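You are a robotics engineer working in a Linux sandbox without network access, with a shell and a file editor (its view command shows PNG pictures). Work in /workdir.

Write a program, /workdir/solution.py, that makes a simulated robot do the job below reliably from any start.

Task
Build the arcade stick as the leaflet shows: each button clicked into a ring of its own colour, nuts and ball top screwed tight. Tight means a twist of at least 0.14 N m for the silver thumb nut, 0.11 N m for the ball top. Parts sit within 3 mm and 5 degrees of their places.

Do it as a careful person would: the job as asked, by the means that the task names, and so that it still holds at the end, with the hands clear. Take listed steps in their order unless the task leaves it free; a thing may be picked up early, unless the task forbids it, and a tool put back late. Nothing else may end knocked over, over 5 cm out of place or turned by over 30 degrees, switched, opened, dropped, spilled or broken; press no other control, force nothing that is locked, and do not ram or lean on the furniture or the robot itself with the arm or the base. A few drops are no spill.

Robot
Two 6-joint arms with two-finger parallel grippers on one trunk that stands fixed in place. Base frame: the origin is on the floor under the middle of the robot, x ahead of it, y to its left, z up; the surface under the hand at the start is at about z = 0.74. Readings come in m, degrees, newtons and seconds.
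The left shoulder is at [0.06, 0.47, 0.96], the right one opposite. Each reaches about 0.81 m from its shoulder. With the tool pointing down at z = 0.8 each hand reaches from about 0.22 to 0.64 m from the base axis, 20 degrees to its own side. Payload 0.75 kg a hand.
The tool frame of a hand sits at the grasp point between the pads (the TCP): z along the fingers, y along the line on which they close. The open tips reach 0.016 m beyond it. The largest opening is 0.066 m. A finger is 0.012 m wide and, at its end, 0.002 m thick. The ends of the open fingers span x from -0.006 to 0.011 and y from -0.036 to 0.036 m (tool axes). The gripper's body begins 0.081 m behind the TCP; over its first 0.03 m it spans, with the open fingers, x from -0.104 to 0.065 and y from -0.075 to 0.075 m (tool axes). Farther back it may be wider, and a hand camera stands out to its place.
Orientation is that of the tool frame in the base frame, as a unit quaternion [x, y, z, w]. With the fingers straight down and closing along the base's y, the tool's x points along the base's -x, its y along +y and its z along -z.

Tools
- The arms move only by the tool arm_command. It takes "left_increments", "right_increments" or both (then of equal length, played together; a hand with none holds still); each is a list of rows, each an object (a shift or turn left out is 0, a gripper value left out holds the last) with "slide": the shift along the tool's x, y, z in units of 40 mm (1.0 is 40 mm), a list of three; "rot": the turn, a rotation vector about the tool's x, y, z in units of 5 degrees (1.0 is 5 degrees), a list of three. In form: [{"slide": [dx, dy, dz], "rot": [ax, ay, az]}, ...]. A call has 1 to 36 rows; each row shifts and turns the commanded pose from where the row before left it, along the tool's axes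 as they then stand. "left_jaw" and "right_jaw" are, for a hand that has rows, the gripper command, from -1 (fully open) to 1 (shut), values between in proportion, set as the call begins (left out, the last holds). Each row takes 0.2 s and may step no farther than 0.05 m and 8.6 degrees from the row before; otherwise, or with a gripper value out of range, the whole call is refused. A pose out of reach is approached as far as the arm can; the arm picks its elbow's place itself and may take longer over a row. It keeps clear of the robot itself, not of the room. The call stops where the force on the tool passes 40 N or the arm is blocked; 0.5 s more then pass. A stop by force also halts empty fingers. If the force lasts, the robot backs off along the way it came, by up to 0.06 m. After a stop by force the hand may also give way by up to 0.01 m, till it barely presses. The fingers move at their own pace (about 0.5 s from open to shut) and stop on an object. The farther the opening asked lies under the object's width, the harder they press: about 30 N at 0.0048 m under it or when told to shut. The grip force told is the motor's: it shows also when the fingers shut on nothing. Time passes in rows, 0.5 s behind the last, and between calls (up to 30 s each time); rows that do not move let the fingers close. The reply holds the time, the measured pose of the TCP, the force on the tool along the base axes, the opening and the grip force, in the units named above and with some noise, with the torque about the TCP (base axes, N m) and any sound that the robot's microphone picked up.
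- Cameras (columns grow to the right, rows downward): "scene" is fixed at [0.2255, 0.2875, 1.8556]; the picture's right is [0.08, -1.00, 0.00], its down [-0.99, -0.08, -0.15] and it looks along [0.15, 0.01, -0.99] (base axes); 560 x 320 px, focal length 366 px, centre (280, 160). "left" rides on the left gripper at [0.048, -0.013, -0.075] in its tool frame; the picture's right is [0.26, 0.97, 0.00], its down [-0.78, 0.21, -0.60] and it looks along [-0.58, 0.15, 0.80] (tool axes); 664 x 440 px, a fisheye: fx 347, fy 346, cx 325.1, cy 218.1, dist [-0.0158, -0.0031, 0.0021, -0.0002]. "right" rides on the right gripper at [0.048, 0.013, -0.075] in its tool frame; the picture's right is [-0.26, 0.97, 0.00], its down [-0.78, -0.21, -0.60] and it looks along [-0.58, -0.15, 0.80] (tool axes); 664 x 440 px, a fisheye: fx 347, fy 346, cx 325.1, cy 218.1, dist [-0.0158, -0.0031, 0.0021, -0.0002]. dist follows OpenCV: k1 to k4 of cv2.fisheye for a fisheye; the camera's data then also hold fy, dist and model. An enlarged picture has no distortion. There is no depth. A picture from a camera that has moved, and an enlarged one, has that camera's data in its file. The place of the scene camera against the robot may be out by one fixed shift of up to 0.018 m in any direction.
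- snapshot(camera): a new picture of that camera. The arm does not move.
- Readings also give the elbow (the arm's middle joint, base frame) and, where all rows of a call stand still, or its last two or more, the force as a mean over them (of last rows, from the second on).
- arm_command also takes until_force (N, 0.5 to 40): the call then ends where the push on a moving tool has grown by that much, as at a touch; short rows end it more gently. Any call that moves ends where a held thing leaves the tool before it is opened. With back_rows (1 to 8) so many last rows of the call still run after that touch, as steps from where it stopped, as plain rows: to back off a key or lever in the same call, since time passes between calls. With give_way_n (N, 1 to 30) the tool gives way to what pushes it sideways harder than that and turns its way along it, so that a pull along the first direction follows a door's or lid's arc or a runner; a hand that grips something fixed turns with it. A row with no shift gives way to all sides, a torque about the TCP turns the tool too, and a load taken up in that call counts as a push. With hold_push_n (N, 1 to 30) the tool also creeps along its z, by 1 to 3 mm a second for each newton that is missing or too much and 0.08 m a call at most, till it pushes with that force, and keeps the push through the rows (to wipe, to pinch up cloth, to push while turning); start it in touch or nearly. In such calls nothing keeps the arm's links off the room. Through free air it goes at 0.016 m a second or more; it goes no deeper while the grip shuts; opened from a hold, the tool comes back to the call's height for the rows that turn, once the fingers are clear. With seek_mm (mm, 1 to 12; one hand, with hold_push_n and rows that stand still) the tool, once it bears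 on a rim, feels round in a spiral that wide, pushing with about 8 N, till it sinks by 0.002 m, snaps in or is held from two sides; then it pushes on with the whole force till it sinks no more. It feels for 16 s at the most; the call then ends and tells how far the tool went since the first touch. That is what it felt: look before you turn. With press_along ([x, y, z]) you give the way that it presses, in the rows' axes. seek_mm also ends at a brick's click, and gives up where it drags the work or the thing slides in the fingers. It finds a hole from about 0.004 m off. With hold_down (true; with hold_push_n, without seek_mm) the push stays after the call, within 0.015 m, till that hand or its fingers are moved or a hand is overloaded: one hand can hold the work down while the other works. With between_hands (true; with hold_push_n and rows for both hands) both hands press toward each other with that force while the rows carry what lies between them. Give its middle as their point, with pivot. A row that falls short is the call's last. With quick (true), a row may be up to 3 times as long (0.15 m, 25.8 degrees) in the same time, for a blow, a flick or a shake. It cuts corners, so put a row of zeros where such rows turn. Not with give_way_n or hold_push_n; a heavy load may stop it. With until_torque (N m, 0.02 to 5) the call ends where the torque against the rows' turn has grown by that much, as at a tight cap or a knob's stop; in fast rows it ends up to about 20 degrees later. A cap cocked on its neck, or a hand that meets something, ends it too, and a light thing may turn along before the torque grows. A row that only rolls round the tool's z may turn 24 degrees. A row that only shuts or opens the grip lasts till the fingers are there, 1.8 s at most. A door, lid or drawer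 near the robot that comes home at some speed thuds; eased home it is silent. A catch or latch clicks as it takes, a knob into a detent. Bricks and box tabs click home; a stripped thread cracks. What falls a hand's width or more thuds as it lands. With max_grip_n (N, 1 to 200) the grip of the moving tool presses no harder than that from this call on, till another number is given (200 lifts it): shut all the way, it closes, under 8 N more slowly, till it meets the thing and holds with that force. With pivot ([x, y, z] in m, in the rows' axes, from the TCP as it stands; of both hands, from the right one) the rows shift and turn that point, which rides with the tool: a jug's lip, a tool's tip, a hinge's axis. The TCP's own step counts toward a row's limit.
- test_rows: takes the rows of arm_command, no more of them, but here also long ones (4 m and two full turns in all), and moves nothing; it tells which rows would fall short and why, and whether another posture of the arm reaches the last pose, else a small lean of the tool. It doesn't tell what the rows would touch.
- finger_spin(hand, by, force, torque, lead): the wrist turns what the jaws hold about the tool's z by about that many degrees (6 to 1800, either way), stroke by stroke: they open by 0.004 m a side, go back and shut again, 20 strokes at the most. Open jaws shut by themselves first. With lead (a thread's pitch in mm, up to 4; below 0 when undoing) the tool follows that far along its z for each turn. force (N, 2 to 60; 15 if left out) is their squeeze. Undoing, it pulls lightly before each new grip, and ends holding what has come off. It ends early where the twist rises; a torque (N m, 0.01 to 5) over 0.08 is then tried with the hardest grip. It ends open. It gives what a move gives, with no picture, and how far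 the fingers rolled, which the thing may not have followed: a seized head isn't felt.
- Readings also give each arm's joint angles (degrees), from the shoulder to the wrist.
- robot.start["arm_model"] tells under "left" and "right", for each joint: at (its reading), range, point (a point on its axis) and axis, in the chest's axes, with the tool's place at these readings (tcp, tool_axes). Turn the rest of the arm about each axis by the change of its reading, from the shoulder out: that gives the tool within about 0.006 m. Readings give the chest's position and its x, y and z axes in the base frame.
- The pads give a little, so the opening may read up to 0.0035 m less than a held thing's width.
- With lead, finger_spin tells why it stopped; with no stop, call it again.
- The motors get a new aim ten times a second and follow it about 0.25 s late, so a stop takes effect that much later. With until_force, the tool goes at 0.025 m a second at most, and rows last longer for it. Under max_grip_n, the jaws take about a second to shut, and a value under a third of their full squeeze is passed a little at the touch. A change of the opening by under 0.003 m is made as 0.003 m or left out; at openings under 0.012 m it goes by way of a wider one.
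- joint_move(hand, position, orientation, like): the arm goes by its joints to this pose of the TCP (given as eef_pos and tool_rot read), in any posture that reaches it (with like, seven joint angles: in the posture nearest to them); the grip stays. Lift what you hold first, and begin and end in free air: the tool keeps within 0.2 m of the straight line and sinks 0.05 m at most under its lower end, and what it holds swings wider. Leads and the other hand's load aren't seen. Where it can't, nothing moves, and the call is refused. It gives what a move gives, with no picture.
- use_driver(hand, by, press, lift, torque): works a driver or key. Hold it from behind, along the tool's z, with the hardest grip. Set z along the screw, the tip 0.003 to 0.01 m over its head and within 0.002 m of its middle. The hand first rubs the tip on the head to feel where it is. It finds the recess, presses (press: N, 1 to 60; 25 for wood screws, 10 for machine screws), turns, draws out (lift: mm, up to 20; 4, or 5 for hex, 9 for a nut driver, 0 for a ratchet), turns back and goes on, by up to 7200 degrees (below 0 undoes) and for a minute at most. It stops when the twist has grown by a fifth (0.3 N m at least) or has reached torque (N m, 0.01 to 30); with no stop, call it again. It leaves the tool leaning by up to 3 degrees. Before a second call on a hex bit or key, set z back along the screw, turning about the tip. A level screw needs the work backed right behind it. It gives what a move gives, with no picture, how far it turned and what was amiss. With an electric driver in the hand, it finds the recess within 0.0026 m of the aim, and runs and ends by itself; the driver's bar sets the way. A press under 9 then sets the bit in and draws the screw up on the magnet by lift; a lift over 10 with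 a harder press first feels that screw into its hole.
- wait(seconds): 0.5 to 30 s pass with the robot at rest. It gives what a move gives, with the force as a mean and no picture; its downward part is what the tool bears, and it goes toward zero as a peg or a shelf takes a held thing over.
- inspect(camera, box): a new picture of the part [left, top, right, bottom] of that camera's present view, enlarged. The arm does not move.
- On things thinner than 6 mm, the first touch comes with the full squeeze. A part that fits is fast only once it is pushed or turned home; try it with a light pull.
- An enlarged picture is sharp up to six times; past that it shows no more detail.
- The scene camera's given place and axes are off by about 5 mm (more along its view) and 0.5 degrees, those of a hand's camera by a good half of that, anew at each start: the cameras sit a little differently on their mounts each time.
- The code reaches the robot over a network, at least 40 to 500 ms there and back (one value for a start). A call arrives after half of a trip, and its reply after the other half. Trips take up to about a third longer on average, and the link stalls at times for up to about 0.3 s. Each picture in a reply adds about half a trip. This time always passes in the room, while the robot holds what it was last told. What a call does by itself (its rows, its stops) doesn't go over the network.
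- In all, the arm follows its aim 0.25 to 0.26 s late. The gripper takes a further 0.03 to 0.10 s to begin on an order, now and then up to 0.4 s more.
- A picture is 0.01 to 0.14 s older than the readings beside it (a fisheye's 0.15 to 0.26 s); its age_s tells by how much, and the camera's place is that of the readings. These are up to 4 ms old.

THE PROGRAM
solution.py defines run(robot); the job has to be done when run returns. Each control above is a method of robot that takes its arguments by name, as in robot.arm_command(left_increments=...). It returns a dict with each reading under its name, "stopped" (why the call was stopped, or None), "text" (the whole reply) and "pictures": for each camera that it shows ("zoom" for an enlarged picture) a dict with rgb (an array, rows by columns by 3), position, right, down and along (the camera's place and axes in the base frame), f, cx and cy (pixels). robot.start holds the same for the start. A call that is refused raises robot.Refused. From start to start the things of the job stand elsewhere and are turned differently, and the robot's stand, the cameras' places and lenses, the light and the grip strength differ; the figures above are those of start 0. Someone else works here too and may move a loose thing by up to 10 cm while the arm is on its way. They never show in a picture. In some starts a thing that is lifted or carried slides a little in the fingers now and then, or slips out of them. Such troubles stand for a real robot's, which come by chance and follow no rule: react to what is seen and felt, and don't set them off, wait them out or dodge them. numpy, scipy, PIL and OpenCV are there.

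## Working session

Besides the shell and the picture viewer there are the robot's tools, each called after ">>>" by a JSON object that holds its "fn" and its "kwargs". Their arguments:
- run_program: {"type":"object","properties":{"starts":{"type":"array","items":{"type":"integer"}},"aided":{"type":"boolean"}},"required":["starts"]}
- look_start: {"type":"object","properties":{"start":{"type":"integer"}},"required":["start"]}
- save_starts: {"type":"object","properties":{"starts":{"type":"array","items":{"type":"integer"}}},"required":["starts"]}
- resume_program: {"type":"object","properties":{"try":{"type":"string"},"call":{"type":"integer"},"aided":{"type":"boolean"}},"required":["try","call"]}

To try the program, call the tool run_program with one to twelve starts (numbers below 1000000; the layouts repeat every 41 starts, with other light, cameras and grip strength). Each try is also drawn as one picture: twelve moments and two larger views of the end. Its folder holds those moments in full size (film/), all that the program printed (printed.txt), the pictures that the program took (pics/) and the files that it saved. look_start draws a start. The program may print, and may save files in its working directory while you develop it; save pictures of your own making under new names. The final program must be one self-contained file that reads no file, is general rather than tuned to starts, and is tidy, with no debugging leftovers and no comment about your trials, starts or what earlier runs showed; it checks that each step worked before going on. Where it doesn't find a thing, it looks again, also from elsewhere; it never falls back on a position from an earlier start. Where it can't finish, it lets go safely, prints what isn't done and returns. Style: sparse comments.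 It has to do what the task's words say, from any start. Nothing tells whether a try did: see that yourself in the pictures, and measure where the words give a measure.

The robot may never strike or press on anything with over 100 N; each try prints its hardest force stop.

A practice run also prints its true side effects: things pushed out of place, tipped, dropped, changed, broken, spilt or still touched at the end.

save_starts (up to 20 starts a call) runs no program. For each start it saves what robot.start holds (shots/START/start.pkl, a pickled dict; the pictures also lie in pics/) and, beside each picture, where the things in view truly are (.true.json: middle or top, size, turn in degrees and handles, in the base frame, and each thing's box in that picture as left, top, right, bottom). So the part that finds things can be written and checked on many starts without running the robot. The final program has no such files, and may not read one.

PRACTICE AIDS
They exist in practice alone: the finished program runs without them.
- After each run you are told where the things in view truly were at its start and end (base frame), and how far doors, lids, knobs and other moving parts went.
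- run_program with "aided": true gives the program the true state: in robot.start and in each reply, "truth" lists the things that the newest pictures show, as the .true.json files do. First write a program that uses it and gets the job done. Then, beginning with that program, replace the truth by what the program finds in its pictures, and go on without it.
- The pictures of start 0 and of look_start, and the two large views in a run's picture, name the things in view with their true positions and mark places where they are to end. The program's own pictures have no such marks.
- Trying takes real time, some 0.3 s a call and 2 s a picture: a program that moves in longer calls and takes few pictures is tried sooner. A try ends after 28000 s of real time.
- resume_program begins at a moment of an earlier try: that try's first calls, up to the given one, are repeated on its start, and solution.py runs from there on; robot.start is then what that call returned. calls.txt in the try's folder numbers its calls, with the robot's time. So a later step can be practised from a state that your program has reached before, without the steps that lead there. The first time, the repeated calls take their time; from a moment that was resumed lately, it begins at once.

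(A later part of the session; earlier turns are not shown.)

```bash
cd /workdir; wc -l src/*.py; cat src/h_handle.py
```

```text
   126 src/a_geom.py
   360 src/b_view.py
   200 src/c_models.py
   190 src/d_kin.py
   249 src/e_arm.py
   267 src/f_bench.py
   249 src/g_find.py
   355 src/h_handle.py
   306 src/i_build.py
    12 src/z_main.py
  2314 total


# ---------------------------------------------------------------- taking and setting down

class Handler(Finder):
    """Takes parts up, hands them on over the mat where one arm cannot do the whole way, and seats them."""

    def __init__(self, robot):
        super().__init__(robot)
        self.failed_grasps = []

    def easiest(self, arm, kind, pose, tool, width, leeways, rise=0.0, give=0.0):
        """Of the turns in which a part looks alike, the one that suits a tool's frame best: cost, pose and opening.
        The fingers may reach by `give` under the ground."""
        poses, floor = kind.alike(pose), min(self.ground, apply(pose, kind.corners)[:, 2].min()) - 0.001 - give
        tools = poses @ tool
        above = tools + frame(rise * UP) - np.eye(4)
        spare = np.min([arm.spare_reach(T) for T in (tools, above, backed(tools, 0.02))], 0)
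        outward = unit((pose[:3, 3] - arm.chain.shoulder) * [1, 1, 0])
        lean, roll = np.arccos(np.clip([-tools[:, 2, 2], -tools[:, :3, 0] @ outward], -1, 1))
        costs = lean / (12 * DEG) + np.maximum(0.03 - spare, 0) / (0.005 if rise else 0.012) + (roll / (130 * DEG)) ** 4
        for failed in map(inv, self.failed_grasps):
            apart = failed @ tools
            aligned = apart[:, 1, 1] ** 2 * apart[:, 2, 2] ** 6 > 0.85
            costs += 4 * aligned * (np.linalg.norm(apart[:, :3, 3], axis=1) < 0.012)
        lowest = tools[:, 2, 3] + (tools[:, 2, :3] @ hand_points(width + 0.007).T).min(1)
        costs[(spare < 0.005) | (lean > 60 * DEG) | (lowest < floor)] = np.inf
        best = np.inf, None, None
        for k in np.argsort(costs):
            if costs[k] >= best[0]:
                break
            q = arm.geometry.joints(tools[k], spare=0.005)
            cost = np.inf if q is None else costs[k] + arm.awkwardness(q, kind.mass, 4 if rise else 1)
            for penalty, play, terrain in leeways:
                if cost + penalty >= best[0]:
                    break
                opening = min(width + 2 * play, arm.OPEN)
                body = hand_points(opening)
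                if all(terrain.clearance(apply(T, body)) > 0 for T in (tools[k], backed(tools[k], 0.025))):
                    dug = max(self.depth_in_mat(apply(tools[k], hand_points(opening + 0.006))) - give - 0.002, 0)
                    best = min(best, (cost + penalty + dug / 0.0006, poses[k], opening), key=lambda option: option[0])
        return best

    def depth_in_mat(self, points):
        points = points[points[:, 2] < self.ground]
        over_mat = self.levels[Terrain.index(points)] > self.ground - self.MAT / 2
        return self.ground - points[over_mat, 2].min(initial=self.ground)

    def leeways(self, part):
        """Ever tighter ways for the fingers round a part: the cost, the fingers' play, and the things to keep off."""
        wide, narrow, bare = (self.terrain(margin, part, self.ground - 0.03) for margin in (0.006, 0.002, 0))
        return (0, 0.006, wide), (1, 0.006, narrow), (2, 0.0035, wide), (3, 0.0035, narrow), (10, 0.0025, bare)

    def costs(self, kind, choices, pose, leeways, rise=0.0, landing=False):
        """What each choice of an arm and a grasp would cost for a part in a pose."""
        costs, give = np.full(len(choices), np.inf), 0.006 * (landing and bool(kind.stands))
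        for k, (arm, grasp) in enumerate(choices):
            if not rise or grasp in kind.grasps:
                tool = grasp.tip @ grasp.T if landing and tilt_of(pose) < 45 * DEG else grasp.T
                costs[k] = self.easiest(arm, kind, pose, tool, grasp.width, leeways, rise, give)[0] + grasp.drawback
        return costs

    def resting_places(self, part):
        """Free and even spots, for the part standing and, if it has fallen over, also lying."""
        kind, terrain, places = part.kind, self.terrain(0.014, part, self.ground - self.MAT), []
        spots = apply(self.site, grid(np.arange(-0.18, 0.2, 0.008), np.arange(-0.43, 0.43, 0.012), [0]))
        spots[:, 2] = self.levels[Terrain.index(spots)]
        spots = spots[terrain.heights[Terrain.index(spots)] < spots[:, 2] + 0.003]
        standing = [rot_z(turn * DEG) for turn in range(0, 180, 180 if kind.round else 45)]
        lying = [rot_z(turn * DEG) @ rot_y(90 * DEG) for turn in range(0, 360, 45) if tilt_of(part.T) > 45 * DEG]
        for turns, (y, count) in itertools.product((standing, lying), ((0, 24), (0.4, 12), (-0.4, 12))):
            for R in turns:
                points = apply(kind.resting(np.zeros(3), R), kind.points[::3])
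                margin, left = 0.007 * unit(points * [1, 1, 0] + 1e-9), spots
                for _ in range(-(-count // len(turns))):
                    left = left[np.argsort(np.linalg.norm(left[:, :2] - [0.3, y], axis=1))]
                    for k, spot in enumerate(left):
                        even = np.abs(self.levels[Terrain.index(spot + points + margin)] - spot[2]) < 0.002
                        if even.mean() > 0.95 and terrain.clearance(spot + points) > -0.003:
                            places.append(kind.resting(spot, R))
                            left = left[k:][np.linalg.norm(left[k:] - spot, axis=1) > 0.03]
                            break
        return places

    def next_move(self, part, goal, rise, fussy, drag):
        """The arm, its grasp and the place for the first move on the easiest route to the goal; no place for a drag."""
        kind, leeways, relay = part.kind, self.leeways(part), 3.0
        for offered in (kind.grasps, kind.grasps + kind.makeshift):
            choices = list(itertools.product(self.arms, offered))
            start = self.costs(kind, choices, part.T, leeways)
            if start.min() < (3 if kind.round else 8) and tilt_of(part.T) < 25 * DEG:
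                break
        end = fussy * self.costs(kind, choices, goal, leeways, rise)
        if kind is WEIGHT and np.isfinite(start).any() and (drag or not np.isfinite(start + end).any()):
            trace('route drag', (rotvec(choices[start.argmin()][1].T[:3, :3] @ DOWN) / DEG).round(), choices[start.argmin()][1].touch, part.T[:3, 3].round(3), start.min())
            return *choices[start.argmin()], None
        uneven = tilt_of(part.T) > 45 * DEG or bool(kind.stands)
        useful = np.isfinite(start) | np.isfinite(end) | uneven
        choices, start, end = list(itertools.compress(choices, useful)), start[useful], end[useful]
        places, arrive, rest = [goal], [end], np.zeros(1)
        if len(choices) and kind is not WEIGHT and not (start + end).min() < start.min() + end.min() + relay:
            places += self.resting_places(part)
            arrive += [self.costs(kind, choices, place, leeways, landing=True) for place in places[1:]]
            leave = [end] + [self.costs(kind, choices, place, leeways) for place in places[1:]] if uneven else arrive
            moves = (np.array(leave)[:, None] + arrive).min(-1) + relay
            rest = np.r_[0, np.full(len(places) - 1, np.inf)]
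            for _ in range(3):
                rest = np.minimum(rest, (moves + rest).min(1))
        total = start + np.array(arrive) + rest[:, None]
        if not np.isfinite(total).any():
            self.review(part)
            raise Trouble(f"the {kind.name} cannot be brought to its place")
        place, choice = np.unravel_index(total.argmin(), total.shape)
        trace('route', kind.name, choices[choice][0].hand, (rotvec(choices[choice][1].T[:3, :3] @ DOWN) / DEG).round(), part.T[:3, 3].round(3), places[place][:3, 3].round(3), 'relay %d' % len(places) * bool(place), total.min())
        return *choices[choice], places[place]

    def lookout(self, arm, tool, part):
        """A pose at or near `tool` from which the camera has a part in view; the weight with both its ends."""
        if part.kind is not WEIGHT:
            return tool
        nearest, terrain = apply(inv(tool) @ part.T, WEIGHT.corners)[:, 0].max(), self.terrain(0.008)
        shifted = tool @ frame([max(nearest - 0.03, 0), 0, 0])
        shifted = arm.within_reach(lifted(shifted, max(tool[2, 3] - shifted[2, 3], 0)))
        return lifted(shifted, max(0.0, 0.008 - terrain.clearance(apply(shifted, hand_points(arm.OPEN)))))

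    def take(self, arm, part, grasp):
        """Takes hold of a part; False if a closer look shows that the grasp does not suit."""
        kind = part.kind
        for attempt in range(4):
            _, pose, opening = self.easiest(arm, kind, part.T, grasp.T, grasp.width, self.leeways(part))
            if pose is None:
                return False
            tool = pose @ grasp.T
            top = part.middle[2] if kind is LEVER and attempt else apply(part.T, kind.corners)[:, 2].max()
            hover = arm.within_reach(backed(tool, (top + 0.034 - tool[2, 3]) / -tool[2, 2]))
            lookout = self.lookout(arm, hover, part)
            miss = gap(lookout, arm.T)
            if attempt and norm(miss[:3]) < 0.012 and norm(miss[3:]) < 20 * DEG:
                break
            self.travel(arm, lookout, arm.OPEN)
            self.confirm(arm, part)
        if kind is WEIGHT:
            self.travel(arm, hover, headroom=0.004)
        arm.go(hover, opening=opening)
        pads = frame(grasp.pad)
        arm.settle(backed(tool, 0.008) @ pads, pads, 0.0015, 0.003)
        arm.settle(tool @ pads, pads, 0.001, 0.0015)
        if kind is WASHER and pose[2, 3] < self.ground + 0.005:
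            arm.press(lifted(tool, -0.001), 3)
        trace('grasp', gap(arm.T, tool), 'opening', opening, 'lift', arm.lift)
        self.failed_grasps.append(tool)
        if arm.T[2, 3] > tool[2, 3] + 0.0035 and kind.round:
            raise Trouble(f"something is in the fingers' way at the {kind.name}")
        arm.set_fingers(0.0)
        trace('width', arm.width)
        if not -0.005 < arm.width - grasp.width < 0.002 + 0.003 * grasp.slanted:
            self.let_go(arm, opening)
            raise Trouble(f"the fingers missed the {kind.name}")
        self.failed_grasps.pop()
        arm.held, arm.grasp, arm.grip = part, grasp, inv(arm.T) @ pose
        touch = apply(arm.grip, grasp.touch)
        squared = swing(arm.grip[:3, :3] @ grasp.T[:3, 1], np.eye(3)[1])
        arm.grip = frame(touch * [1, 0, 1], squared) @ frame(-touch) @ arm.grip
        self.vacate(part)
        return True

    def drag(self, arm):
        """Slides a heavy part over the mat toward the shoulder, round whatever is in the way, and lets it go."""
        body, path = arm.body(), [arm.T]
        roomy, tight = (self.terrain(margin, ground=self.ground - 0.03) for margin in (0.014, 0.005))

        def clashes(T, terrain):
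            points = apply(T, body)
            return np.sum(points[:, 2] < terrain.heights[Terrain.index(points)])

        def cost(T):
            return max(norm((T[:3, 3] - arm.chain.shoulder)[:2]), 0.5) + 0.004 * np.sqrt(clashes(T, roomy))

        for _ in range(4):
            options = [path]
            for way in ring(48):
                ahead = path
                for _ in range(25):
                    T = nudged(ahead[-1], np.r_[0.01 * way, 0, 0, 0])
                    if clashes(T, tight) > clashes(ahead[-1], tight) or arm.spare_reach(T) < 0.003:
                        break
                    ahead = ahead + [T]
                    options.append(ahead)
            path = min(options, key=lambda option: cost(option[-1]) + 0.001 * len(option))
        trace('drag', len(path), path[0][:3, 3].round(3), path[-1][:3, 3].round(3), cost(path[0]), cost(path[-1]))
        arm.follow([arm.joints(T) for T in path[1:]] or [arm.q], 2, push=2)
        trace('dragged', gap(arm.T, path[-1]), arm.width)
        self.let_go(arm, arm.grasp.width + 0.01)

    def hoist(self, arm):
        """Lifts the held part clear. Where the shoulder stalls under it, the elbow lifts and the wrist curls it in."""
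        if arm.held.kind.stands:
            return arm.pull_up(0.02)
        if arm.strain(arm.q, arm.load) < 0.3:
            return arm.go(arm.within_reach(lifted(arm.T, 0.022)), stride=0.006)
        body, before, trail = arm.body(), arm.q, [arm.q]
        arm.glide(before + (BEND - ELBOW) * min(before[2] - 20 * DEG, 16 * DEG) - SHOULDER * DEG, 6, push=0)
        for _ in range(16):
            q, points = arm.q, apply(arm.T, body)
            strain = arm.strain(q, arm.load)
            if strain < 0 or arm.empty:
                return
            trail.append(q)
            stalled, before = q[1] > before[1] - 0.6 * DEG, q
            terrain = self.terrain(0.008, ground=min(points[:, 2].min() - 0.008, self.ground + 0.07))
            room = min(terrain.clearance(points), 0.008) - 0.001
            steps = [((ELBOW - BEND) * flex + BEND * curl) * DEG for flex in range(-4, 15, 2)
                     for curl in ((0, 4, 8, 12) if stalled else (0, 4))]
            steps = [step for step in steps if (q + step)[4] < 123 * DEG and (q + step)[2] > 17 * DEG
                     and terrain.clearance(apply(arm.geometry.tool(q + step, arm.load), body)) > room]
            step = min(steps, key=lambda step: arm.strain(q + step, arm.load), default=0)
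            arm.glide(np.where(SHOULDER, q - (2.5 if strain < 1.1 else 0.5) * DEG, arm.aim + step), 4, push=0)
            trace('hoist', (arm.q / DEG)[[1, 2, 4]].round(1), arm.strain(arm.q, arm.load), arm.T[2, 3])
        if strain > 0.9:
            for q in trail[::-1]:
                arm.glide(q, 6, push=0)
            self.let_go(arm, arm.grasp.width + 0.01)
            raise Trouble("the shoulder cannot lift the load from there")

    def check_grip(self, arm, view):
        """Measures how the part sits between the fingers."""
        part, R = arm.held, block_diag(arm.T[:3, :3], arm.T[:3, :3])
        if arm.empty:
            raise Trouble(f"the {part.kind.name} slipped out")
        del self.cover(arm, view, part).blockers[1:]
        doubt = R @ spread(0.002, 0.0005, 0.002, 1.5 * DEG, 4 * DEG, 1.5 * DEG) @ R.T
        fit = best_fit(view, part.kind.shape, [arm.T @ arm.grip], doubt, 0.003, 0.55)
        trace('grip', part.kind.name, '', fit, arm.T @ arm.grip, view, part.kind.shape)
        unmoved = part.kind is WEIGHT and apart_in(view, WEIGHT.shape, fit.T, arm.T @ arm.grip) < 0.0011
        if fit.score > min(part.kind.passing, 0.4) and not arm.grasp.slanted and not unmoved:
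            arm.grip = inv(arm.T) @ fit.T

    def let_go(self, arm, opening):
        """Opens the fingers a little, draws back till there is room, and opens them wide."""
        if arm.held:
            arm.held.T = arm.T @ arm.grip
        arm.held = None
        arm.relax()
        arm.set_fingers(opening)
        terrain, clear = self.terrain(0.004), arm.within_reach(backed(arm.T, 0.025))
        while terrain.clearance(apply(clear, hand_points(arm.OPEN))) < 0.008 and clear[2, 3] < arm.T[2, 3] + 0.1:
            clear = arm.within_reach(lifted(clear, 0.01))
        arm.go(arm.within_reach(backed(arm.T, 0.025)), clear, stride=0.012)
        arm.set_fingers(arm.OPEN)

    def carry(self, arm, place, rise, tip=np.eye(4)):
        """Carries the held part to `rise` over a place; the place, turned to suit, and the opening for letting go."""
        part, leeways = arm.held, self.leeways(arm.held)
        for tool, give in itertools.product((inv(arm.grip), arm.grasp.T), (0, 0.002, 0.008)):
            raised = lifted(place, give)
            _, pose, opening = self.easiest(arm, part.kind, raised, tip @ tool, arm.grasp.width, leeways, rise, give)
            if pose is not None:
                self.travel(arm, arm.within_reach(lifted(pose @ tip, rise) @ inv(arm.grip)))
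                return lifted(pose, -give), opening
        raise Trouble(f"the {part.kind.name} sits badly in the hand")

    def set_down(self, arm, place):
        part, tip = arm.held, arm.grasp.tip if tilt_of(place) < 45 * DEG else np.eye(4)
        pose, opening = self.carry(arm, place, 0.018, tip)
        self.check_grip(arm, arm.picture())
        touching = lifted(pose @ tip, np.ptp([apply(T, part.kind.corners)[:, 2].min() for T in (pose, pose @ tip)]))
        arm.settle(lifted(touching, 0.004 + 0.008 * arm.grasp.slanted), arm.grip, 0.003, 0.003)
        arm.press(touching @ inv(arm.grip), 2)
        self.let_go(arm, opening)
        part.T = frame([*part.T[:2, 3], pose[2, 3]], pose[:3, :3])

    def put_away(self, arm):
        """Sets the held part down on a free spot, or else where it came from."""
        part, leeways = arm.held, self.leeways(arm.held)
        options = [(self.costs(part.kind, [(arm, arm.grasp)], place, leeways, landing=True)[0]
                    + 50 * max(self.away(place[:3, 3]) - 0.55, 0), place) for place in self.resting_places(part)]
        self.set_down(arm, min(options + [(20, part.T)], key=lambda option: option[0])[1])

    def fetch(self, part, goal, rise, fussy=1.0):
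        """Takes a part into the hand that can bring it to its goal."""
        before = np.inf
        for _ in range(9):
            away = self.away(part.middle)
            drag = 0.545 < away < before - 0.015 and not self.on_case(part.middle)
            arm, grasp, place = self.next_move(part, goal, rise, fussy, drag)
            if not self.take(arm, part, grasp):
                continue
            if place is None:
                self.drag(arm)
                before = away
                continue
            self.hoist(arm)
            self.check_grip(arm, arm.picture())
            if place is goal:
                return arm
            self.set_down(arm, place)
        raise Trouble(f"the {part.kind.name} did not get near its place")

    def offer(self, arm, seat, entry, pose):
        """Lowers the part to just over its guide, steered by what the camera sees of both; where it has to go."""
        case, doubt = self.case.T, None
        turn = inv(case @ seat)[:3, :3] @ pose[:3, :3]
        for height in (0.014, 0.006, None):
            view = arm.picture()
            self.check_grip(arm, view)
            if doubt is None or arm.held.kind is not WEIGHT:
                case, doubt = self.track_case(arm, view, case, doubt)
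            pose = case @ seat @ frame(R=turn)
            if height and (arm.T @ arm.grip)[2, 3] > pose[2, 3] + entry + height + 0.003:
                arm.go(lifted(pose, entry + height) @ inv(arm.grip), stride=0.012)
        if not arm.settle(lifted(pose, entry + 0.006), arm.grip, 0.004, 0.0035, arm.held.kind.reach):
            raise Trouble(f"the {arm.held.kind.name} could not be lined up")
        return pose

    def sink(self, arm, pose, level, free):
        """Lowers the part, down to a level by the shoulder alone, till it bears on something; its height then."""
        aim = None
        for _ in range(16):
            height = (arm.T @ arm.grip)[2, 3] - pose[2, 3]
            trace('   sink', gap(arm.T @ arm.grip, pose), arm.lift - free)
            if arm.empty:
                raise Trouble(f"the {arm.held.kind.name} slipped out")
            if arm.pressed is not None and arm.lift - free > 7 or arm.stopped or height < -0.004:
                break
            if aim is None and height > level - 0.0025:
                arm.dip(height - level + 0.0035)
            else:
                aim = (height if aim is None else aim) - np.clip(height + 0.002, 0.003, 0.006)
                arm.follow(arm.way([lifted(pose, aim) @ inv(arm.grip)], 0.004, q=arm.pressed), 0, 0)
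        return height

    def insert(self, arm, pose, entry, catch, home):
        """Taps round the likeliest spots till the part enters its guide and sinks to less than `home` over `pose`."""
        spots = grid(*[np.arange(-4.5, 4.6, 0.3) * MM] * 2)
        apart, radius = np.linalg.norm(spots[:, None] - spots, axis=-1), np.linalg.norm(spots, axis=1)
        prior = np.exp(-0.5 * (radius / 0.0008) ** 2) + 0.03 * (radius < 0.003)
        belief, level, centre, free = prior, entry, np.zeros(2), arm.lift
        for _ in range(12):
            aim = centre + spots[np.argmax(1 / (1 + (apart / catch) ** 4) @ belief)]
            target = nudged(pose, np.r_[aim, 0, 0, 0, 0])
            landing = aim + arm.line_up(lifted(target, level), arm.grip, 0.45 * catch, arm.held.kind.reach)
            trace('tap', aim * 1e3, landing * 1e3)
            height = self.sink(arm, target, level, free)
            if height < home:
                return target
            if height < level - 0.004:
                belief, centre, catch = prior, aim, 0.0008
            else:
                belief = belief * (1 - 0.9 / (1 + (np.linalg.norm(centre + spots - landing, axis=1) / catch) ** 4))
            level = height + 0.0005
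            for _ in range(4):
                height = (arm.T @ arm.grip)[2, 3] - pose[2, 3]
                if height < level + 0.0015:
                    arm.rise(level + 0.004 - height)
        raise Trouble(f"the {arm.held.kind.name} did not go in")
```

```bash
cd /workdir; cat src/i_build.py
```

```text
# ---------------------------------------------------------------- the job

class Place:
    """Where a part belongs in the case's axes (mm). It is brought to `short` above that; from there, `entry` is the
    height at which it meets its guide, `rise` the one to come in at, `catch` how far the guide may be missed, and
    `home` the height under which it has gone in. A part with a `torque` is screwed on, at first for `free` degrees
    in long strokes."""

    def __init__(self, kind, at, z, entry, rise, catch, home, short=0.0, yaw=0, torque=0.0, free=0):
        self.kind, self.torque, self.free, self.short = kind, torque, free * DEG, short * MM
        self.seat = frame(np.array([*at, z]) * MM, rot_z(yaw * DEG))
        self.stop = lifted(self.seat, self.short)
        self.entry, self.rise, self.catch, self.home = np.array([entry, rise, catch, home]) * MM
        self.colour, self.part, self.done, self.turned, self.twists, self.presses = None, None, False, 0.0, [], 0

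    def __str__(self):
        x, y = self.seat[:2, 3] / MM
        return f"the {self.kind.name} at ({x:.0f}, {y:.0f}) mm in the case"


def leaflet():
    """The places in the order of the leaflet's steps."""
    return [Place(BOARD, BOARD_SEAT, 7.7, 7.3, 55, 1.1, 3.5, yaw=90),
            Place(WEIGHT, WEIGHT_SEAT, FLOOR, 6, 58, 1.6, 2.8, yaw=90),
            Place(LEVER, SHAFT, FLOOR, 12, 58, 1.8, 5),
            Place(PANEL, (0, 0), RIM, 16, 58, 1.1, 5),
            *[Place(NUT, at, PANEL_TOP, 6, 20, 1.6, 3, short=6, torque=0.14, free=1400) for at in STUDS],
            *[Place(BUTTON, at, PANEL_TOP - 20.1, 12.1, 26, 2.5, 5, short=8) for at in RINGS],
            Place(WASHER, SHAFT, PANEL_TOP, 37, 50, 1.8, 24, short=6),
            Place(SLEEVE, SHAFT, PANEL_TOP + 3, 40, 54, 1.8, 4),
            Place(BALL, SHAFT, PANEL_TOP + 33.7, 3, 20, 1.6, 0.9, short=6, torque=0.11, free=1400)]


class Builder(Handler):
    """Builds the parts in, one place after the other."""

    TIPS = frame([0.0036, 0, 0.016])

    def __init__(self, robot):
        super().__init__(robot)
        self.places, self.snags = leaflet(), []
        self.mishaps = Trouble, robot.Refused, ValueError, IndexError, cv2.error

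    def build(self):
        self.find_case()
        for arm in self.arms:
            self.calibrate(arm)
        self.find_easel()
        self.focus = apply(self.site, [0, 0.3, 0])
        self.survey(lambda: not self.missing(), self.focus, 0.3)
        for place in self.places:
            self.fill(place)

    def fill(self, place):
        self.failed_grasps = []
        for _ in range(8):
            try:
                if place.kind is BUTTON and not place.colour:
                    self.read_rings()
                if not place.part:
                    self.put_in(place)
                if place.kind is BUTTON:
                    self.click(place)
                elif place.torque:
                    self.screw(place)
                place.done = True
                return
            except self.mishaps as trouble:
                print(f"{trouble}; trying again")
                self.recover()
        raise Trouble(f"too many tries for {place}")

    def recover(self):
        """Gets the hands free and clear, and finds out where the case stands now."""
        for arm in self.arms:
            with contextlib.suppress(*self.mishaps):
                self.free_hand(arm)
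        arm = self.arm_for(self.case.T[:3, 3])
        for distance, span in ((0.26, 0.015), (0.33, 0.06)):
            with contextlib.suppress(*self.mishaps):
                if self.look_at(arm, self.case.T[:3, 3], distance):
                    self.track_case(arm, arm.picture(self.case.T[:3, 3], 0.34), span=span)
                    return

    def free_hand(self, arm):
        if arm.parked:
            return
        self.focus = arm.T[:3, 3]
        if arm.held and arm.empty:
            self.parts.remove(arm.held)
            arm.held = None
        if not arm.held:
            return self.let_go(arm, min(arm.width + 0.008, arm.OPEN))
        arm.relax()
        with contextlib.suppress(*self.mishaps):
            if self.on_case(arm.T[:3, 3]):
                low = apply(arm.T, arm.body())[:, 2].min()
                arm.go(arm.within_reach(lifted(arm.T, max(self.ground + 0.105 - low, 0.002))), stride=0.008)
            else:
                self.hoist(arm)
            self.put_away(arm)
        if arm.held:
            self.lower_here(arm)

    def lower_here(self, arm):
        """Lowers the held part straight down till it bears on something, and lets it go."""
        free = arm.lift
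        for _ in range(40):
            arm.follow(arm.way([arm.within_reach(lifted(arm.geometry.tool(arm.aim, arm.load), -0.008))]), push=0)
            if arm.lift - free > 6 or arm.stopped:
                break
        self.let_go(arm, min(arm.width + 0.008, arm.OPEN))

    def arm_for(self, point):
        return min(self.arms, key=lambda arm: lean_of(arm.stance(point)) + 2 * DEG * arm.parked)

    def read_rings(self):
        """Takes the colour of each ring from pictures of the panel."""
        middle = apply(self.case.T, np.array([0, -41, PANEL_TOP]) * MM)
        arm, places = self.arm_for(middle), [place for place in self.places if place.kind is BUTTON]
        for distance in (0.22, 0.28, 0.18):
            if all(place.colour for place in places) or not self.look_at(arm, middle, distance):
                continue
            view = arm.picture(middle, 0.24)
            case, _ = self.track_case(arm, view)
            for place in places:
                points = apply(case, ring(36) * 0.0172 + [*place.seat[:2, 3], PANEL_TOP * MM])
                points = points[view.sees(points)]
                colour = len(points) > 12 and colour_name(arm.tints(view.sample(view.project(points))))
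                place.colour = place.colour or (colour if colour in BUTTON.colours else None)
        trace('rings', [place.colour for place in places])
        if not all(place.colour for place in places):
            raise Trouble("the rings' colours could not be told")

    def choose(self, place):
        """The handiest loose part for a place; it is looked for if none is known."""
        def known():
            return self.loose(place.kind, place.colour)

        for distance in (0.27, 0.21):
            if not known() and self.on_case(self.focus):
                self.search_case(place.kind, self.focus)
            self.survey(known, self.focus, distance)
            self.focus = self.focus if known() else self.case.T[:3, 3]
        if not known():
            raise Trouble(f"no {place.kind.name} was found")
        goal = apply(self.case.T, place.seat[:3, 3])

        def effort(part):
            snags = sum(norm(part.middle - snag) < 0.02 for snag in self.snags)
            return norm(part.middle - goal) + 0.1 * tilt_of(part.T) + snags

        return min(known(), key=effort)

    def put_in(self, place):
        part = self.choose(place)
        self.snags.append(part.middle)
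        arm = self.fetch(part, self.case.T @ place.stop, place.rise, 3 if place.torque else 1)
        pose, opening = self.carry(arm, self.case.T @ place.stop, place.rise)
        pose = self.offer(arm, place.stop, place.entry, pose)
        for each in self.arms:
            each.heard = ""
        pose = self.insert(arm, pose, place.entry, place.catch, place.home)
        seat = place.seat @ frame(R=rot_z(yaw_of(inv(self.case.T @ place.seat) @ pose)))
        if place.torque:
            self.start_thread(arm, place, pose)
        self.let_go(arm, opening)
        self.examine(arm, part, seat, place.short if place.torque else 0.0)
        place.part = part

    def start_thread(self, arm, place, pose):
        """Gives the first turn. A nut that is upside down sinks on over the stud."""
        place.turned, place.twists = 0.0, []
        before = (arm.T @ arm.grip)[2, 3]
        self.stroke(arm, place, min(arm.roll + 2 * self.sweep(arm.T), 160 * DEG))
        if place.kind is NUT and min(before - 0.0025, (arm.T @ arm.grip)[2, 3]) < pose[2, 3] - 0.006:
            arm.turn(-place.turned)
            self.take_back(arm, place)

    def take_back(self, arm, place):
        """Puts away the held part, which has not caught its thread."""
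        part = arm.held
        place.part = part.seat = None
        self.free_hand(arm)
        if part.kind is NUT:
            part.T, part.felt = lifted(part.T @ OVERTURNED, -0.004), True
        raise Trouble(f"the {part.kind.name} does not catch its thread")

    def examine(self, arm, part, seat, proud):
        """Checks in a picture that a part lies on its seat, or stands as much proud of it as it may."""
        part.T = self.case.T @ lifted(seat, proud)
        if part.kind is WEIGHT:
            self.travel(arm, self.lookout(arm, arm.T, part))
        case, _ = self.track_case(arm, arm.picture())
        expected = part.T = case @ lifted(seat, proud)
        fit = self.measure(arm, part, (0.5 if part.kind.round else 3) * DEG, 0.008 if part.kind is WEIGHT else 0.004)
        miss = gap(fit.T, expected)
        if fit.score < part.kind.passing - 0.08:
            self.parts.remove(part)
            raise Trouble(f"the {part.kind.name} does not show in its place")
        high = miss[2] > (0.0045 if part.kind.round or part.kind is WEIGHT else 0.003)
        askew = norm(miss[3:]) * part.kind.reach > 0.003
        ends = apply(inv(expected) @ fit.T, [[-0.055, 0, 0], [0.055, 0, 0]])
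        on_rib = part.kind is WEIGHT and np.max(np.abs(ends[:, 0]) + 0.3 * ends[:, 2]) > 0.0577
        if norm(miss[:2]) > 0.003 or high or askew or on_rib:
            part.T = fit.T
            raise Trouble(f"the {part.kind.name} is not on its seat")
        part.T, part.seat = self.case.T @ seat, seat

    @property
    def snapped(self):
        return any("snap" in arm.heard for arm in self.arms)

    def click(self, place):
        """Presses a button with the finger tips, harder and harder, till it snaps in."""
        top = apply(place.part.T, BUTTON.height * UP)
        arm = self.arm_for(top)
        R = arm.stance(top + 0.025 * UP, 0.009)
        goal = frame(top, R if arm.parked else swing(arm.T[:3, 2], R[:, 2]) @ arm.T[:3, :3])
        self.travel(arm, lifted(goal, 0.016) @ inv(self.TIPS), 0.012)
        arm.settle(lifted(goal, 0.005), self.TIPS, 0.0012, 0.003)
        free = arm.lift
        for push in range(16, 71, 5):
            arm.press(goal @ inv(self.TIPS), push)
            trace('  press', push, arm.lift, gap(arm.T @ self.TIPS, goal))
            firm = arm.stopped or arm.lift - free > 33
            if self.snapped or firm:
                break
        if firm and abs((arm.T @ self.TIPS)[2, 3] - top[2]) < 0.006:
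            place.presses += 1
        arm.relax()
        arm.go(arm.within_reach(lifted(arm.T, 0.025)), stride=0.012)
        if not self.snapped and place.presses < 3:
            raise Trouble("a button did not click in")

    @staticmethod
    def sweep(tool):
        """How far the hand may roll either way on a screw: less so when it leans."""
        return (160 if lean_of(tool) < 9.5 * DEG else 45) * DEG

    def screw(self, place):
        """Turns a part down its thread, stroke by stroke, till it is tight."""
        grasp = place.kind.grasps[0]
        arm = self.arm_for(apply(self.case.T @ place.stop, grasp.touch))
        pads, opening, tight = frame(grasp.pad[2] * UP), grasp.width + 0.012, False
        for stroke in range(70):
            R = arm.stance(apply(self.case.T @ place.stop, grasp.touch))
            sweep = self.sweep(R)
            proud = place.short * np.clip(1 - place.turned / (2100 * DEG), 0, 1)
            height = grasp.touch[2] + proud + (0.0015 + 0.006 * np.sin(lean_of(R))) * (place.kind is NUT)
            if stroke:
                arm.relax()
                arm.set_fingers(opening)
                arm.turn(-sweep - arm.roll, rest=2)
            else:
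                above = frame(apply(self.case.T @ place.seat, (height + 0.03) * UP), R @ rot_z(-sweep))
                self.travel(arm, above @ inv(pads), opening)
            case, _ = self.track_case(arm, arm.picture())
            arm.settle(frame(apply(case @ place.seat, height * UP), R @ rot_z(-sweep)), pads, 0.001, 0.0018)
            arm.set_fingers(0.0)
            if abs(arm.width - grasp.width + 0.001) > 0.004:
                raise Trouble(f"the fingers missed the {place.kind.name}")
            # A leaning hand may bind on the part, so it has to meet the twist twice in a row.
            tight, before = self.stroke(arm, place, sweep), tight
            if tight and (before or sweep > 90 * DEG):
                break
            if place.turned > 3200 * DEG and not tight:
                arm.held, arm.grasp, arm.grip = place.part, grasp, inv(arm.T) @ place.part.T
                self.take_back(arm, place)
        else:
            raise Trouble(f"the {place.kind.name} does not get tight")
        self.let_go(arm, opening)
        self.examine(arm, place.part, place.part.seat, 0.0)

    def stroke(self, arm, place, end):
        """Rolls the hand on to `end`, in small steps where the part may get tight; True once it is."""
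        pads, felt = frame(place.kind.grasps[0].pad[2] * UP), [0.0]
        start, width = (arm.T @ pads)[:2, 3], arm.width
        while arm.roll < end - 2 * DEG:
            step = 4 * DEG if felt[-1] > 0.07 else max(place.free - place.turned, 16 * DEG)
            step, roll = min(step, end - arm.roll), arm.roll
            arm.turn(step, push=2, **({"until_torque": 0.15} if step > 20 * DEG else {}))
            place.turned += arm.roll - roll
            place.twists.append(arm.twist)
            felt.append(arm.twist - np.clip(np.median(place.twists), 0.02, 0.1))
            drift = norm((arm.T @ pads)[:2, 3] - start)
            trace('  turn %.0f twist %.3f lag %.2f drift %.1f z %.1f width %.1f lift %.1f' % (place.turned / DEG, arm.twist, arm.chain.side * (arm.aim[5] - arm.q[5]) / DEG, drift * 1e3, ((arm.T @ pads)[2, 3] - (self.case.T @ place.seat)[2, 3]) * 1e3, arm.width * 1e3, arm.lift))
            if np.mean(felt[-2:]) > place.torque + 0.04 or len(felt) > 5 and np.mean(felt[-5:]) > place.torque + 0.015:
                return True
            if arm.stopped:
                place.free = min(place.free, place.turned + 300 * DEG) * (felt[-1] < 0.07)
            if arm.stopped or arm.width < width - 0.0025 or drift > 0.004:
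                break
        return False

    def withdraw(self):
        """Leaves the hands empty and away from the work."""
        for arm in self.arms if self.case else ():
            with contextlib.suppress(*self.mishaps):
                if arm.held:
                    self.free_hand(arm)
            with contextlib.suppress(*self.mishaps):
                if not arm.parked:
                    self.travel(arm, None, None if arm.held else arm.OPEN)
```

```bash
cd /workdir; cat src/g_find.py
```

```text
# ---------------------------------------------------------------- finding the parts

def grown(mask, cells):
    return ndimage.binary_dilation(mask, iterations=cells)


def oddities(tints, seen):
    """Where neither the mat nor the table shows."""
    red, blue = np.moveaxis(tints, -1, 0)
    odd = ((red > 0.105) | (red < -0.22) | (blue > 0.17)) & seen
    return ndimage.binary_fill_holes(odd | ndimage.binary_closing(odd, iterations=2))


class Finder(Bench):
    """Finds the loose parts, keeps their list up to date, and maps the heights of the bare mat and table."""

    def __init__(self, robot):
        super().__init__(robot)
        self.levels = np.full(Terrain.SIZE, np.nan, np.float32)
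        self.strangers, self.focus = [], None

    def missing(self):
        return [kind for kind, count in COUNTS.items() if sum(part.kind is kind for part in self.parts) < count]

    def on_bench(self, points):
        x, y, _ = np.moveaxis(apply(inv(self.site), points), -1, 0)
        free = (x > -0.2) & (x < 0.37) & (np.abs(y) < 0.6)
        for easel in self.easels:
            x, y, _ = np.moveaxis(apply(inv(self.site @ easel), points), -1, 0)
            free &= (x < -0.005) | (np.abs(y) > 0.22)
        return free

    def on_case(self, point):
        return bool(np.all(np.abs(apply(inv(self.case.T), point)[:2]) < (0.08, 0.13)))

    def level_at(self, spot):
        """The height of the bare ground that is nearest to a spot."""
        for radius in np.arange(0.01, 0.08, 0.004):
            levels = self.levels[Terrain.index(spot + radius * ring(24))]
            if np.isfinite(levels).sum() > 12:
                return np.nanmedian(levels)
        return self.ground

    def notice(self, arm, sure=None):
        """Takes a picture, forgets parts that are gone from it and adds those that are new; the view."""
        view = self.cover(arm, arm.picture())
        loose = [part for part in self.loose() if part.kind is not PANEL]
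        view.blockers = [(fingers(arm.width, 1.5), arm.T), (CASE_BLOCK, self.case.T)]
        view.blockers += [(EASEL, self.site @ T) for T in self.easels]
        view.blockers += [(part.kind.shape, part.T) for part in self.parts if part not in loose]
        height = view.eye[2] - self.ground
        plan = Plan(view, view.eye - UP * (height - 0.008), 1.2 * height, 0.0015)
        seen = plan.seen & self.on_bench(plan.points) & (unit(view.eye - plan.points)[..., 2] > 0.62)
        tints = arm.tints(plan.rgb)
        odd = oddities(tints, seen)
        self.map_ground(plan, seen, odd, tints[..., 1] < -0.14)
        known = np.zeros_like(odd)
        for part in loose:
            patch = plan.silhouette(part.kind.shape, part.T)
            faded = patch.sum() > 40 and seen[patch].mean() > 0.6 and odd[patch & seen].mean() < 0.35
            if faded and part is not sure and self.measure(arm, part, span=0.006).score < part.kind.passing:
                trace('gone', part.kind.name, part.middle)
                self.parts.remove(part)
            else:
                known |= patch
        self.sort_out(arm, plan, seen, odd & ~grown(known, 3))
        return view

    def map_ground(self, plan, seen, odd, table):
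        light = np.clip(40 * np.log(plan.rgb.sum(-1) + 24), 0, 255).astype(np.uint8)
        busy = grown(odd | (light < cv2.medianBlur(light, 15) - 12), 1)[seen]
        level, eye = self.ground - self.MAT * table[seen], plan.view.eye
        rays = plan.points[seen] - eye
        cells = Terrain.index(eye + rays * ((level - eye[2]) / rays[:, 2])[:, None])
        self.levels[cells] = np.where(busy, np.nan, level)

    def vacate(self, part):
        """Maps the ground that a part and its shadow have covered."""
        level, reach = self.level_at(part.middle), np.arange(-1, 1, 0.02) * (part.kind.radius + 0.02)
        if apply(part.T, part.kind.corners)[:, 2].min() < level + 0.006:
            cells = Terrain.index(part.middle + grid(reach, reach, [0]))
            self.levels[cells] = np.nan_to_num(self.levels[cells], nan=level)

    def sort_out(self, arm, plan, seen, odd):
        """Goes through the patches that no known part accounts for, the thickest first."""
        for _ in range(30):
            depth = ndimage.distance_transform_edt(odd) * plan.grain
            girth, peak = depth.max(), np.unravel_index(depth.argmax(), depth.shape)
            if girth < 0.0055:
                return
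            cores = ndimage.label(depth > 0.7 * girth)[0]
            core = cores == cores[peak]
            patch = (ndimage.distance_transform_edt(~core) * plan.grain < girth) & odd
            spot, odd = plan.points[core].mean(0), odd & ~grown(patch, 2)
            colour = colour_name(arm.tints(plan.rgb[patch]))
            dark = plan.rgb[patch].mean() < 0.5 * np.median(plan.rgb[grown(patch, 8) & ~patch].mean(-1))
            kinds = [kind for kind in COUNTS if (colour in kind.colours or colour is None and kind in (BOARD, SLEEVE))
                     and 0.62 < girth / kind.girth < 1.65 and not (kind is NUT and dark)
                     and sum(part.kind is kind and part.seat is not None for part in self.parts) < COUNTS[kind]
                     and (kind is not PANEL or PANEL in self.missing())]
            hidden = 1 - seen[grown(patch, 2) & ~patch].mean()
            if PANEL in self.missing() and not colour and not dark and girth > 0.012 and hidden > 0.1:
                kinds = [PANEL]
            tries = sum(norm(spot - other) < 0.01 for other in self.strangers)
            if not kinds or hidden > (0.9 if PANEL in kinds else 0.35) or tries > (hidden < 0.15) * 2:
                continue
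            ground = np.r_[spot[:2], self.level_at(spot)]
            part = self.find_panel(arm, plan.view, ground) if PANEL in kinds else self.identify(arm, kinds, ground)
            trace('patch', ground.round(3), 'girth %.1f' % (girth * 1e3), colour, 'dark' * int(dark), 'hidden %.2f' % hidden, '->', part and part.kind.name)
            if part:
                self.register(part)
                odd &= ~grown(plan.silhouette(part.kind.shape, part.T), 3)
            else:
                self.strangers.append(spot)

    def register(self, part):
        """Adds a part to the list, in place of what it shows to be out of date."""
        kind = part.kind
        for other in self.loose():
            offset = apply(inv(part.T), other.middle)[:2]
            same = other.kind is kind and (COUNTS[kind] == 1 or norm(other.middle - part.middle) < 1.5 * kind.girth)
            if same or not kind.round and np.all(np.abs(offset) < kind.corners[:, :2].max(0)):
                self.parts.remove(other)
        self.parts.append(part)

    def find_panel(self, arm, view, spot):
        guess = frame([*spot[:2], self.ground + 0.02])
        fit = self.seek(self.cover(arm, view), PANEL.shape, guess, 0.15, np.arange(0, 360, 5) * DEG, 0.003)
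        trace('panel', '', '', fit, guess, view, PANEL.shape)
        if fit.score > 0.28 and fit.count > 300:
            fit = self.measure(arm, Part(PANEL, fit.T), 2 * DEG)
            if fit.score > 0.45 and fit.count > 300:
                return Part(PANEL, frame(fit.T[:3, 3], rot_z(yaw_of(fit.T))) if tilt_of(fit.T) < 3 * DEG else fit.T)

    def identify(self, arm, kinds, spot, span=0.014):
        """The part that a closer look at a spot shows, if it is of one of the kinds."""
        extent = max(max(kind.radius, kind.height / 2) for kind in kinds)
        view = self.cover(arm, arm.picture(spot + 0.01 * UP, 2 * (extent + span)))
        plan, best = Plan(view, spot + 0.01 * UP, 2 * extent + span, 0.001), (0.0, None)
        tints = arm.tints(plan.rgb)
        odd = oddities(tints, plan.seen)
        for tipped, kind in itertools.product((False, True), kinds):
            if tipped and (best[0] > 0.17 or not kind.tilts):
                continue
            fit = self.fit_resting(view, kind, spot, span, tipped)
            outline = plan.silhouette(kind.shape, fit.T)
            inside, beside = outline & plan.seen, grown(outline, 5) & ~grown(outline, 2) & plan.seen
            whole = fit.count > 0.6 * len(kind.shape.outline(apply(inv(fit.T), view.eye)))
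            if not (whole and inside.any() and beside.any()) or tipped and kind.round and tilt_of(fit.T) < 11 * DEG:
                continue
            filled = 0.55 if self.on_case(spot) else odd[inside].mean() - odd[beside].mean()
            merit = fit.score - kind.passing - 0.04 * tipped - 0.5 * max(0.0, 0.55 - filled)
            colour = colour_name(tints[inside])
            trace('  ident', kind.name, 'tilt %.0f filled %.2f merit %.2f %s' % (tilt_of(fit.T) / DEG, filled, merit, colour), fit, frame(spot, fit.T[:3, :3]), view, kind.shape)
            if merit > best[0] and colour in kind.colours:
                best = merit, Part(kind, fit.T, colour)
        return best[1]

    def fit_resting(self, view, kind, spot, span, tipped):
        """The best fit of a part that stands, or else lies, within `span` of a spot."""
        span += 0.4 * kind.reach
        plan = Plan(view, spot + 0.01 * UP, span + 1.3 * max(kind.radius, kind.height), kind.shape.pitch * 0.7 * MM)
        if tipped:
            headings = np.arange(0, 360, 15 if kind.round else 8) * DEG
            groups = [[kind.resting(spot, rot_z(heading) @ rot([tilt * DEG, 0, 0]))
                       for heading in headings[:1 if tilt == 180 else None]] for tilt in kind.tilts]
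        else:
            spins = [0] if kind.round else np.arange(0, 360 / len(kind.turns), 5) * DEG
            levels = [spot[2]] if self.on_case(spot) else self.ground + np.array([0, -self.MAT, *kind.stands])
            groups = [[kind.resting(np.r_[spot[:2], level], rot_z(spin)) for spin in spins] for level in levels]
        starts = [T for poses in groups for T in plan.best_places(kind.shape, poses, span) or poses[:1]]
        slant = (10 if tipped else 0.5) * DEG
        fit = best_fit(view, kind.shape, starts, spread(0.005, 0.005, 0.004, slant, slant, 10 * DEG), 0.003, 0.55, 3)
        if kind is WEIGHT and not tipped:
            # Its rounded edges tell its distance less well than the ground does.
            ray = fit.T[:3, 3] - view.eye
            fit.T = frame(view.eye + ray * (spot[2] - view.eye[2]) / ray[2], fit.T[:3, :3])
        return fit

    def survey(self, enough, near, distance):
        """Looks over the bench from a point outward, till it has seen enough."""
        spots = apply(self.site, grid(np.arange(-0.18, 0.36, 0.04), np.arange(-0.56, 0.57, 0.04), [0]))
        spots, self.strangers = spots[self.on_bench(spots)], []
        while not enough():
            spots = spots[self.terrain(0.002).heights[Terrain.index(spots)] < self.ground + 0.02]
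            if not len(spots):
                break
            apart = np.linalg.norm(spots[:, None] - spots, axis=-1)
            x, y, _ = np.abs(apply(inv(self.site), spots)).T
            worth = (apart < 0.35 * distance) @ np.where((x < 0.2) & (y < 0.46), 1, 0.15)
            best = np.argmax(np.log(worth) - np.linalg.norm((spots - near)[:, :2], axis=1) / 0.2)
            near, done = spots[best], apart[best] < 0.045
            arm = self.nearer_arm(near)
            if self.look_at(arm, near, distance):
                view = self.notice(arm)
                clear = np.mean([view.sees(spots + 0.035 * side) for side in ring(8)], 0) > 0.7
                done |= clear & view.sees(spots) & (unit(view.eye - spots)[:, 2] > 0.72)
            trace('survey', arm.hand, apply(inv(self.site), near).round(2), 'left', (~done).sum(), [k.name for k in self.missing()])
            spots = spots[~done]

    def search_case(self, kind, near):
        """Looks for a part that has fallen into the case or onto the panel."""
        level = PANEL_TOP if self.lid else FLOOR
        spots = apply(self.case.T, grid((-52, 0, 52), (-104, -52, 0, 52, 104), [level]) * MM)
        for spot in sorted(spots, key=lambda spot: norm(spot - near)):
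            arm = self.nearer_arm(spot)
            part = self.look_at(arm, spot, 0.22) and self.identify(arm, [kind], spot, 0.036)
            if part and all(norm((other.middle - part.middle)[:2]) > 0.014 for other in self.parts
                            if other.kind.round or other.kind in (kind, LEVER)):
                return self.register(part)

    def measure(self, arm, part, slant=0.5 * DEG, span=0.012):
        """Fits a part anew from where the camera stands."""
        kind = part.kind
        view = self.cover(arm, arm.picture(part.middle, 2 * (max(kind.radius, kind.height / 2) + span)), part)
        turns = (0,) if kind.round else np.arange(-6, 7, 3) * DEG
        plan = Plan(view, part.middle, kind.radius + span + kind.height, kind.shape.pitch * 0.7 * MM)
        slant = slant if tilt_of(part.T) < 3 * DEG else 5 * DEG
        doubt, fit = spread(0.004, 0.004, 0.003, slant, slant, 5 * DEG), None
        for guess in [part.T] + [part.T @ OVERTURNED] * (kind is NUT and not (part.felt or self.on_case(part.middle))):
            poses = [frame(guess[:3, 3], rot_z(turn) @ guess[:3, :3]) for turn in turns]
            rival = best_fit(view, kind.shape, plan.best_places(kind.shape, poses, span) + [guess], doubt, 0.0025, 0.55)
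            fit = rival if fit is None or rival.score > fit.score + 0.03 else fit
        trace('measure', kind.name, '', fit, part.T, view, kind.shape)
        return fit

    def confirm(self, arm, part):
        """Brings a part's place, and what lies round it, up to date from a hand that hovers over it."""
        fit = self.measure(arm, part, span=0.03 if part.kind is WEIGHT else 0.012)
        if fit.score < part.kind.passing:
            self.parts.remove(part)
            self.strangers = []
            self.notice(arm)
            raise Trouble(f"the {part.kind.name} is not where it was")
        part.T = fit.T
        self.notice(arm, part)
        if part not in self.parts:
            raise Trouble(f"the {part.kind.name} shows in two places")

    def review(self, part):
        """Forgets a part, and looks afresh at where it was and at the ground between the arms."""
        self.parts.remove(part)
        self.strangers, self.focus = [], part.middle
        for spot in (part.middle, np.array([0.3, 0, self.ground])):
            arm = self.nearer_arm(spot)
            if self.look_at(arm, spot, 0.25):
                self.notice(arm)
```

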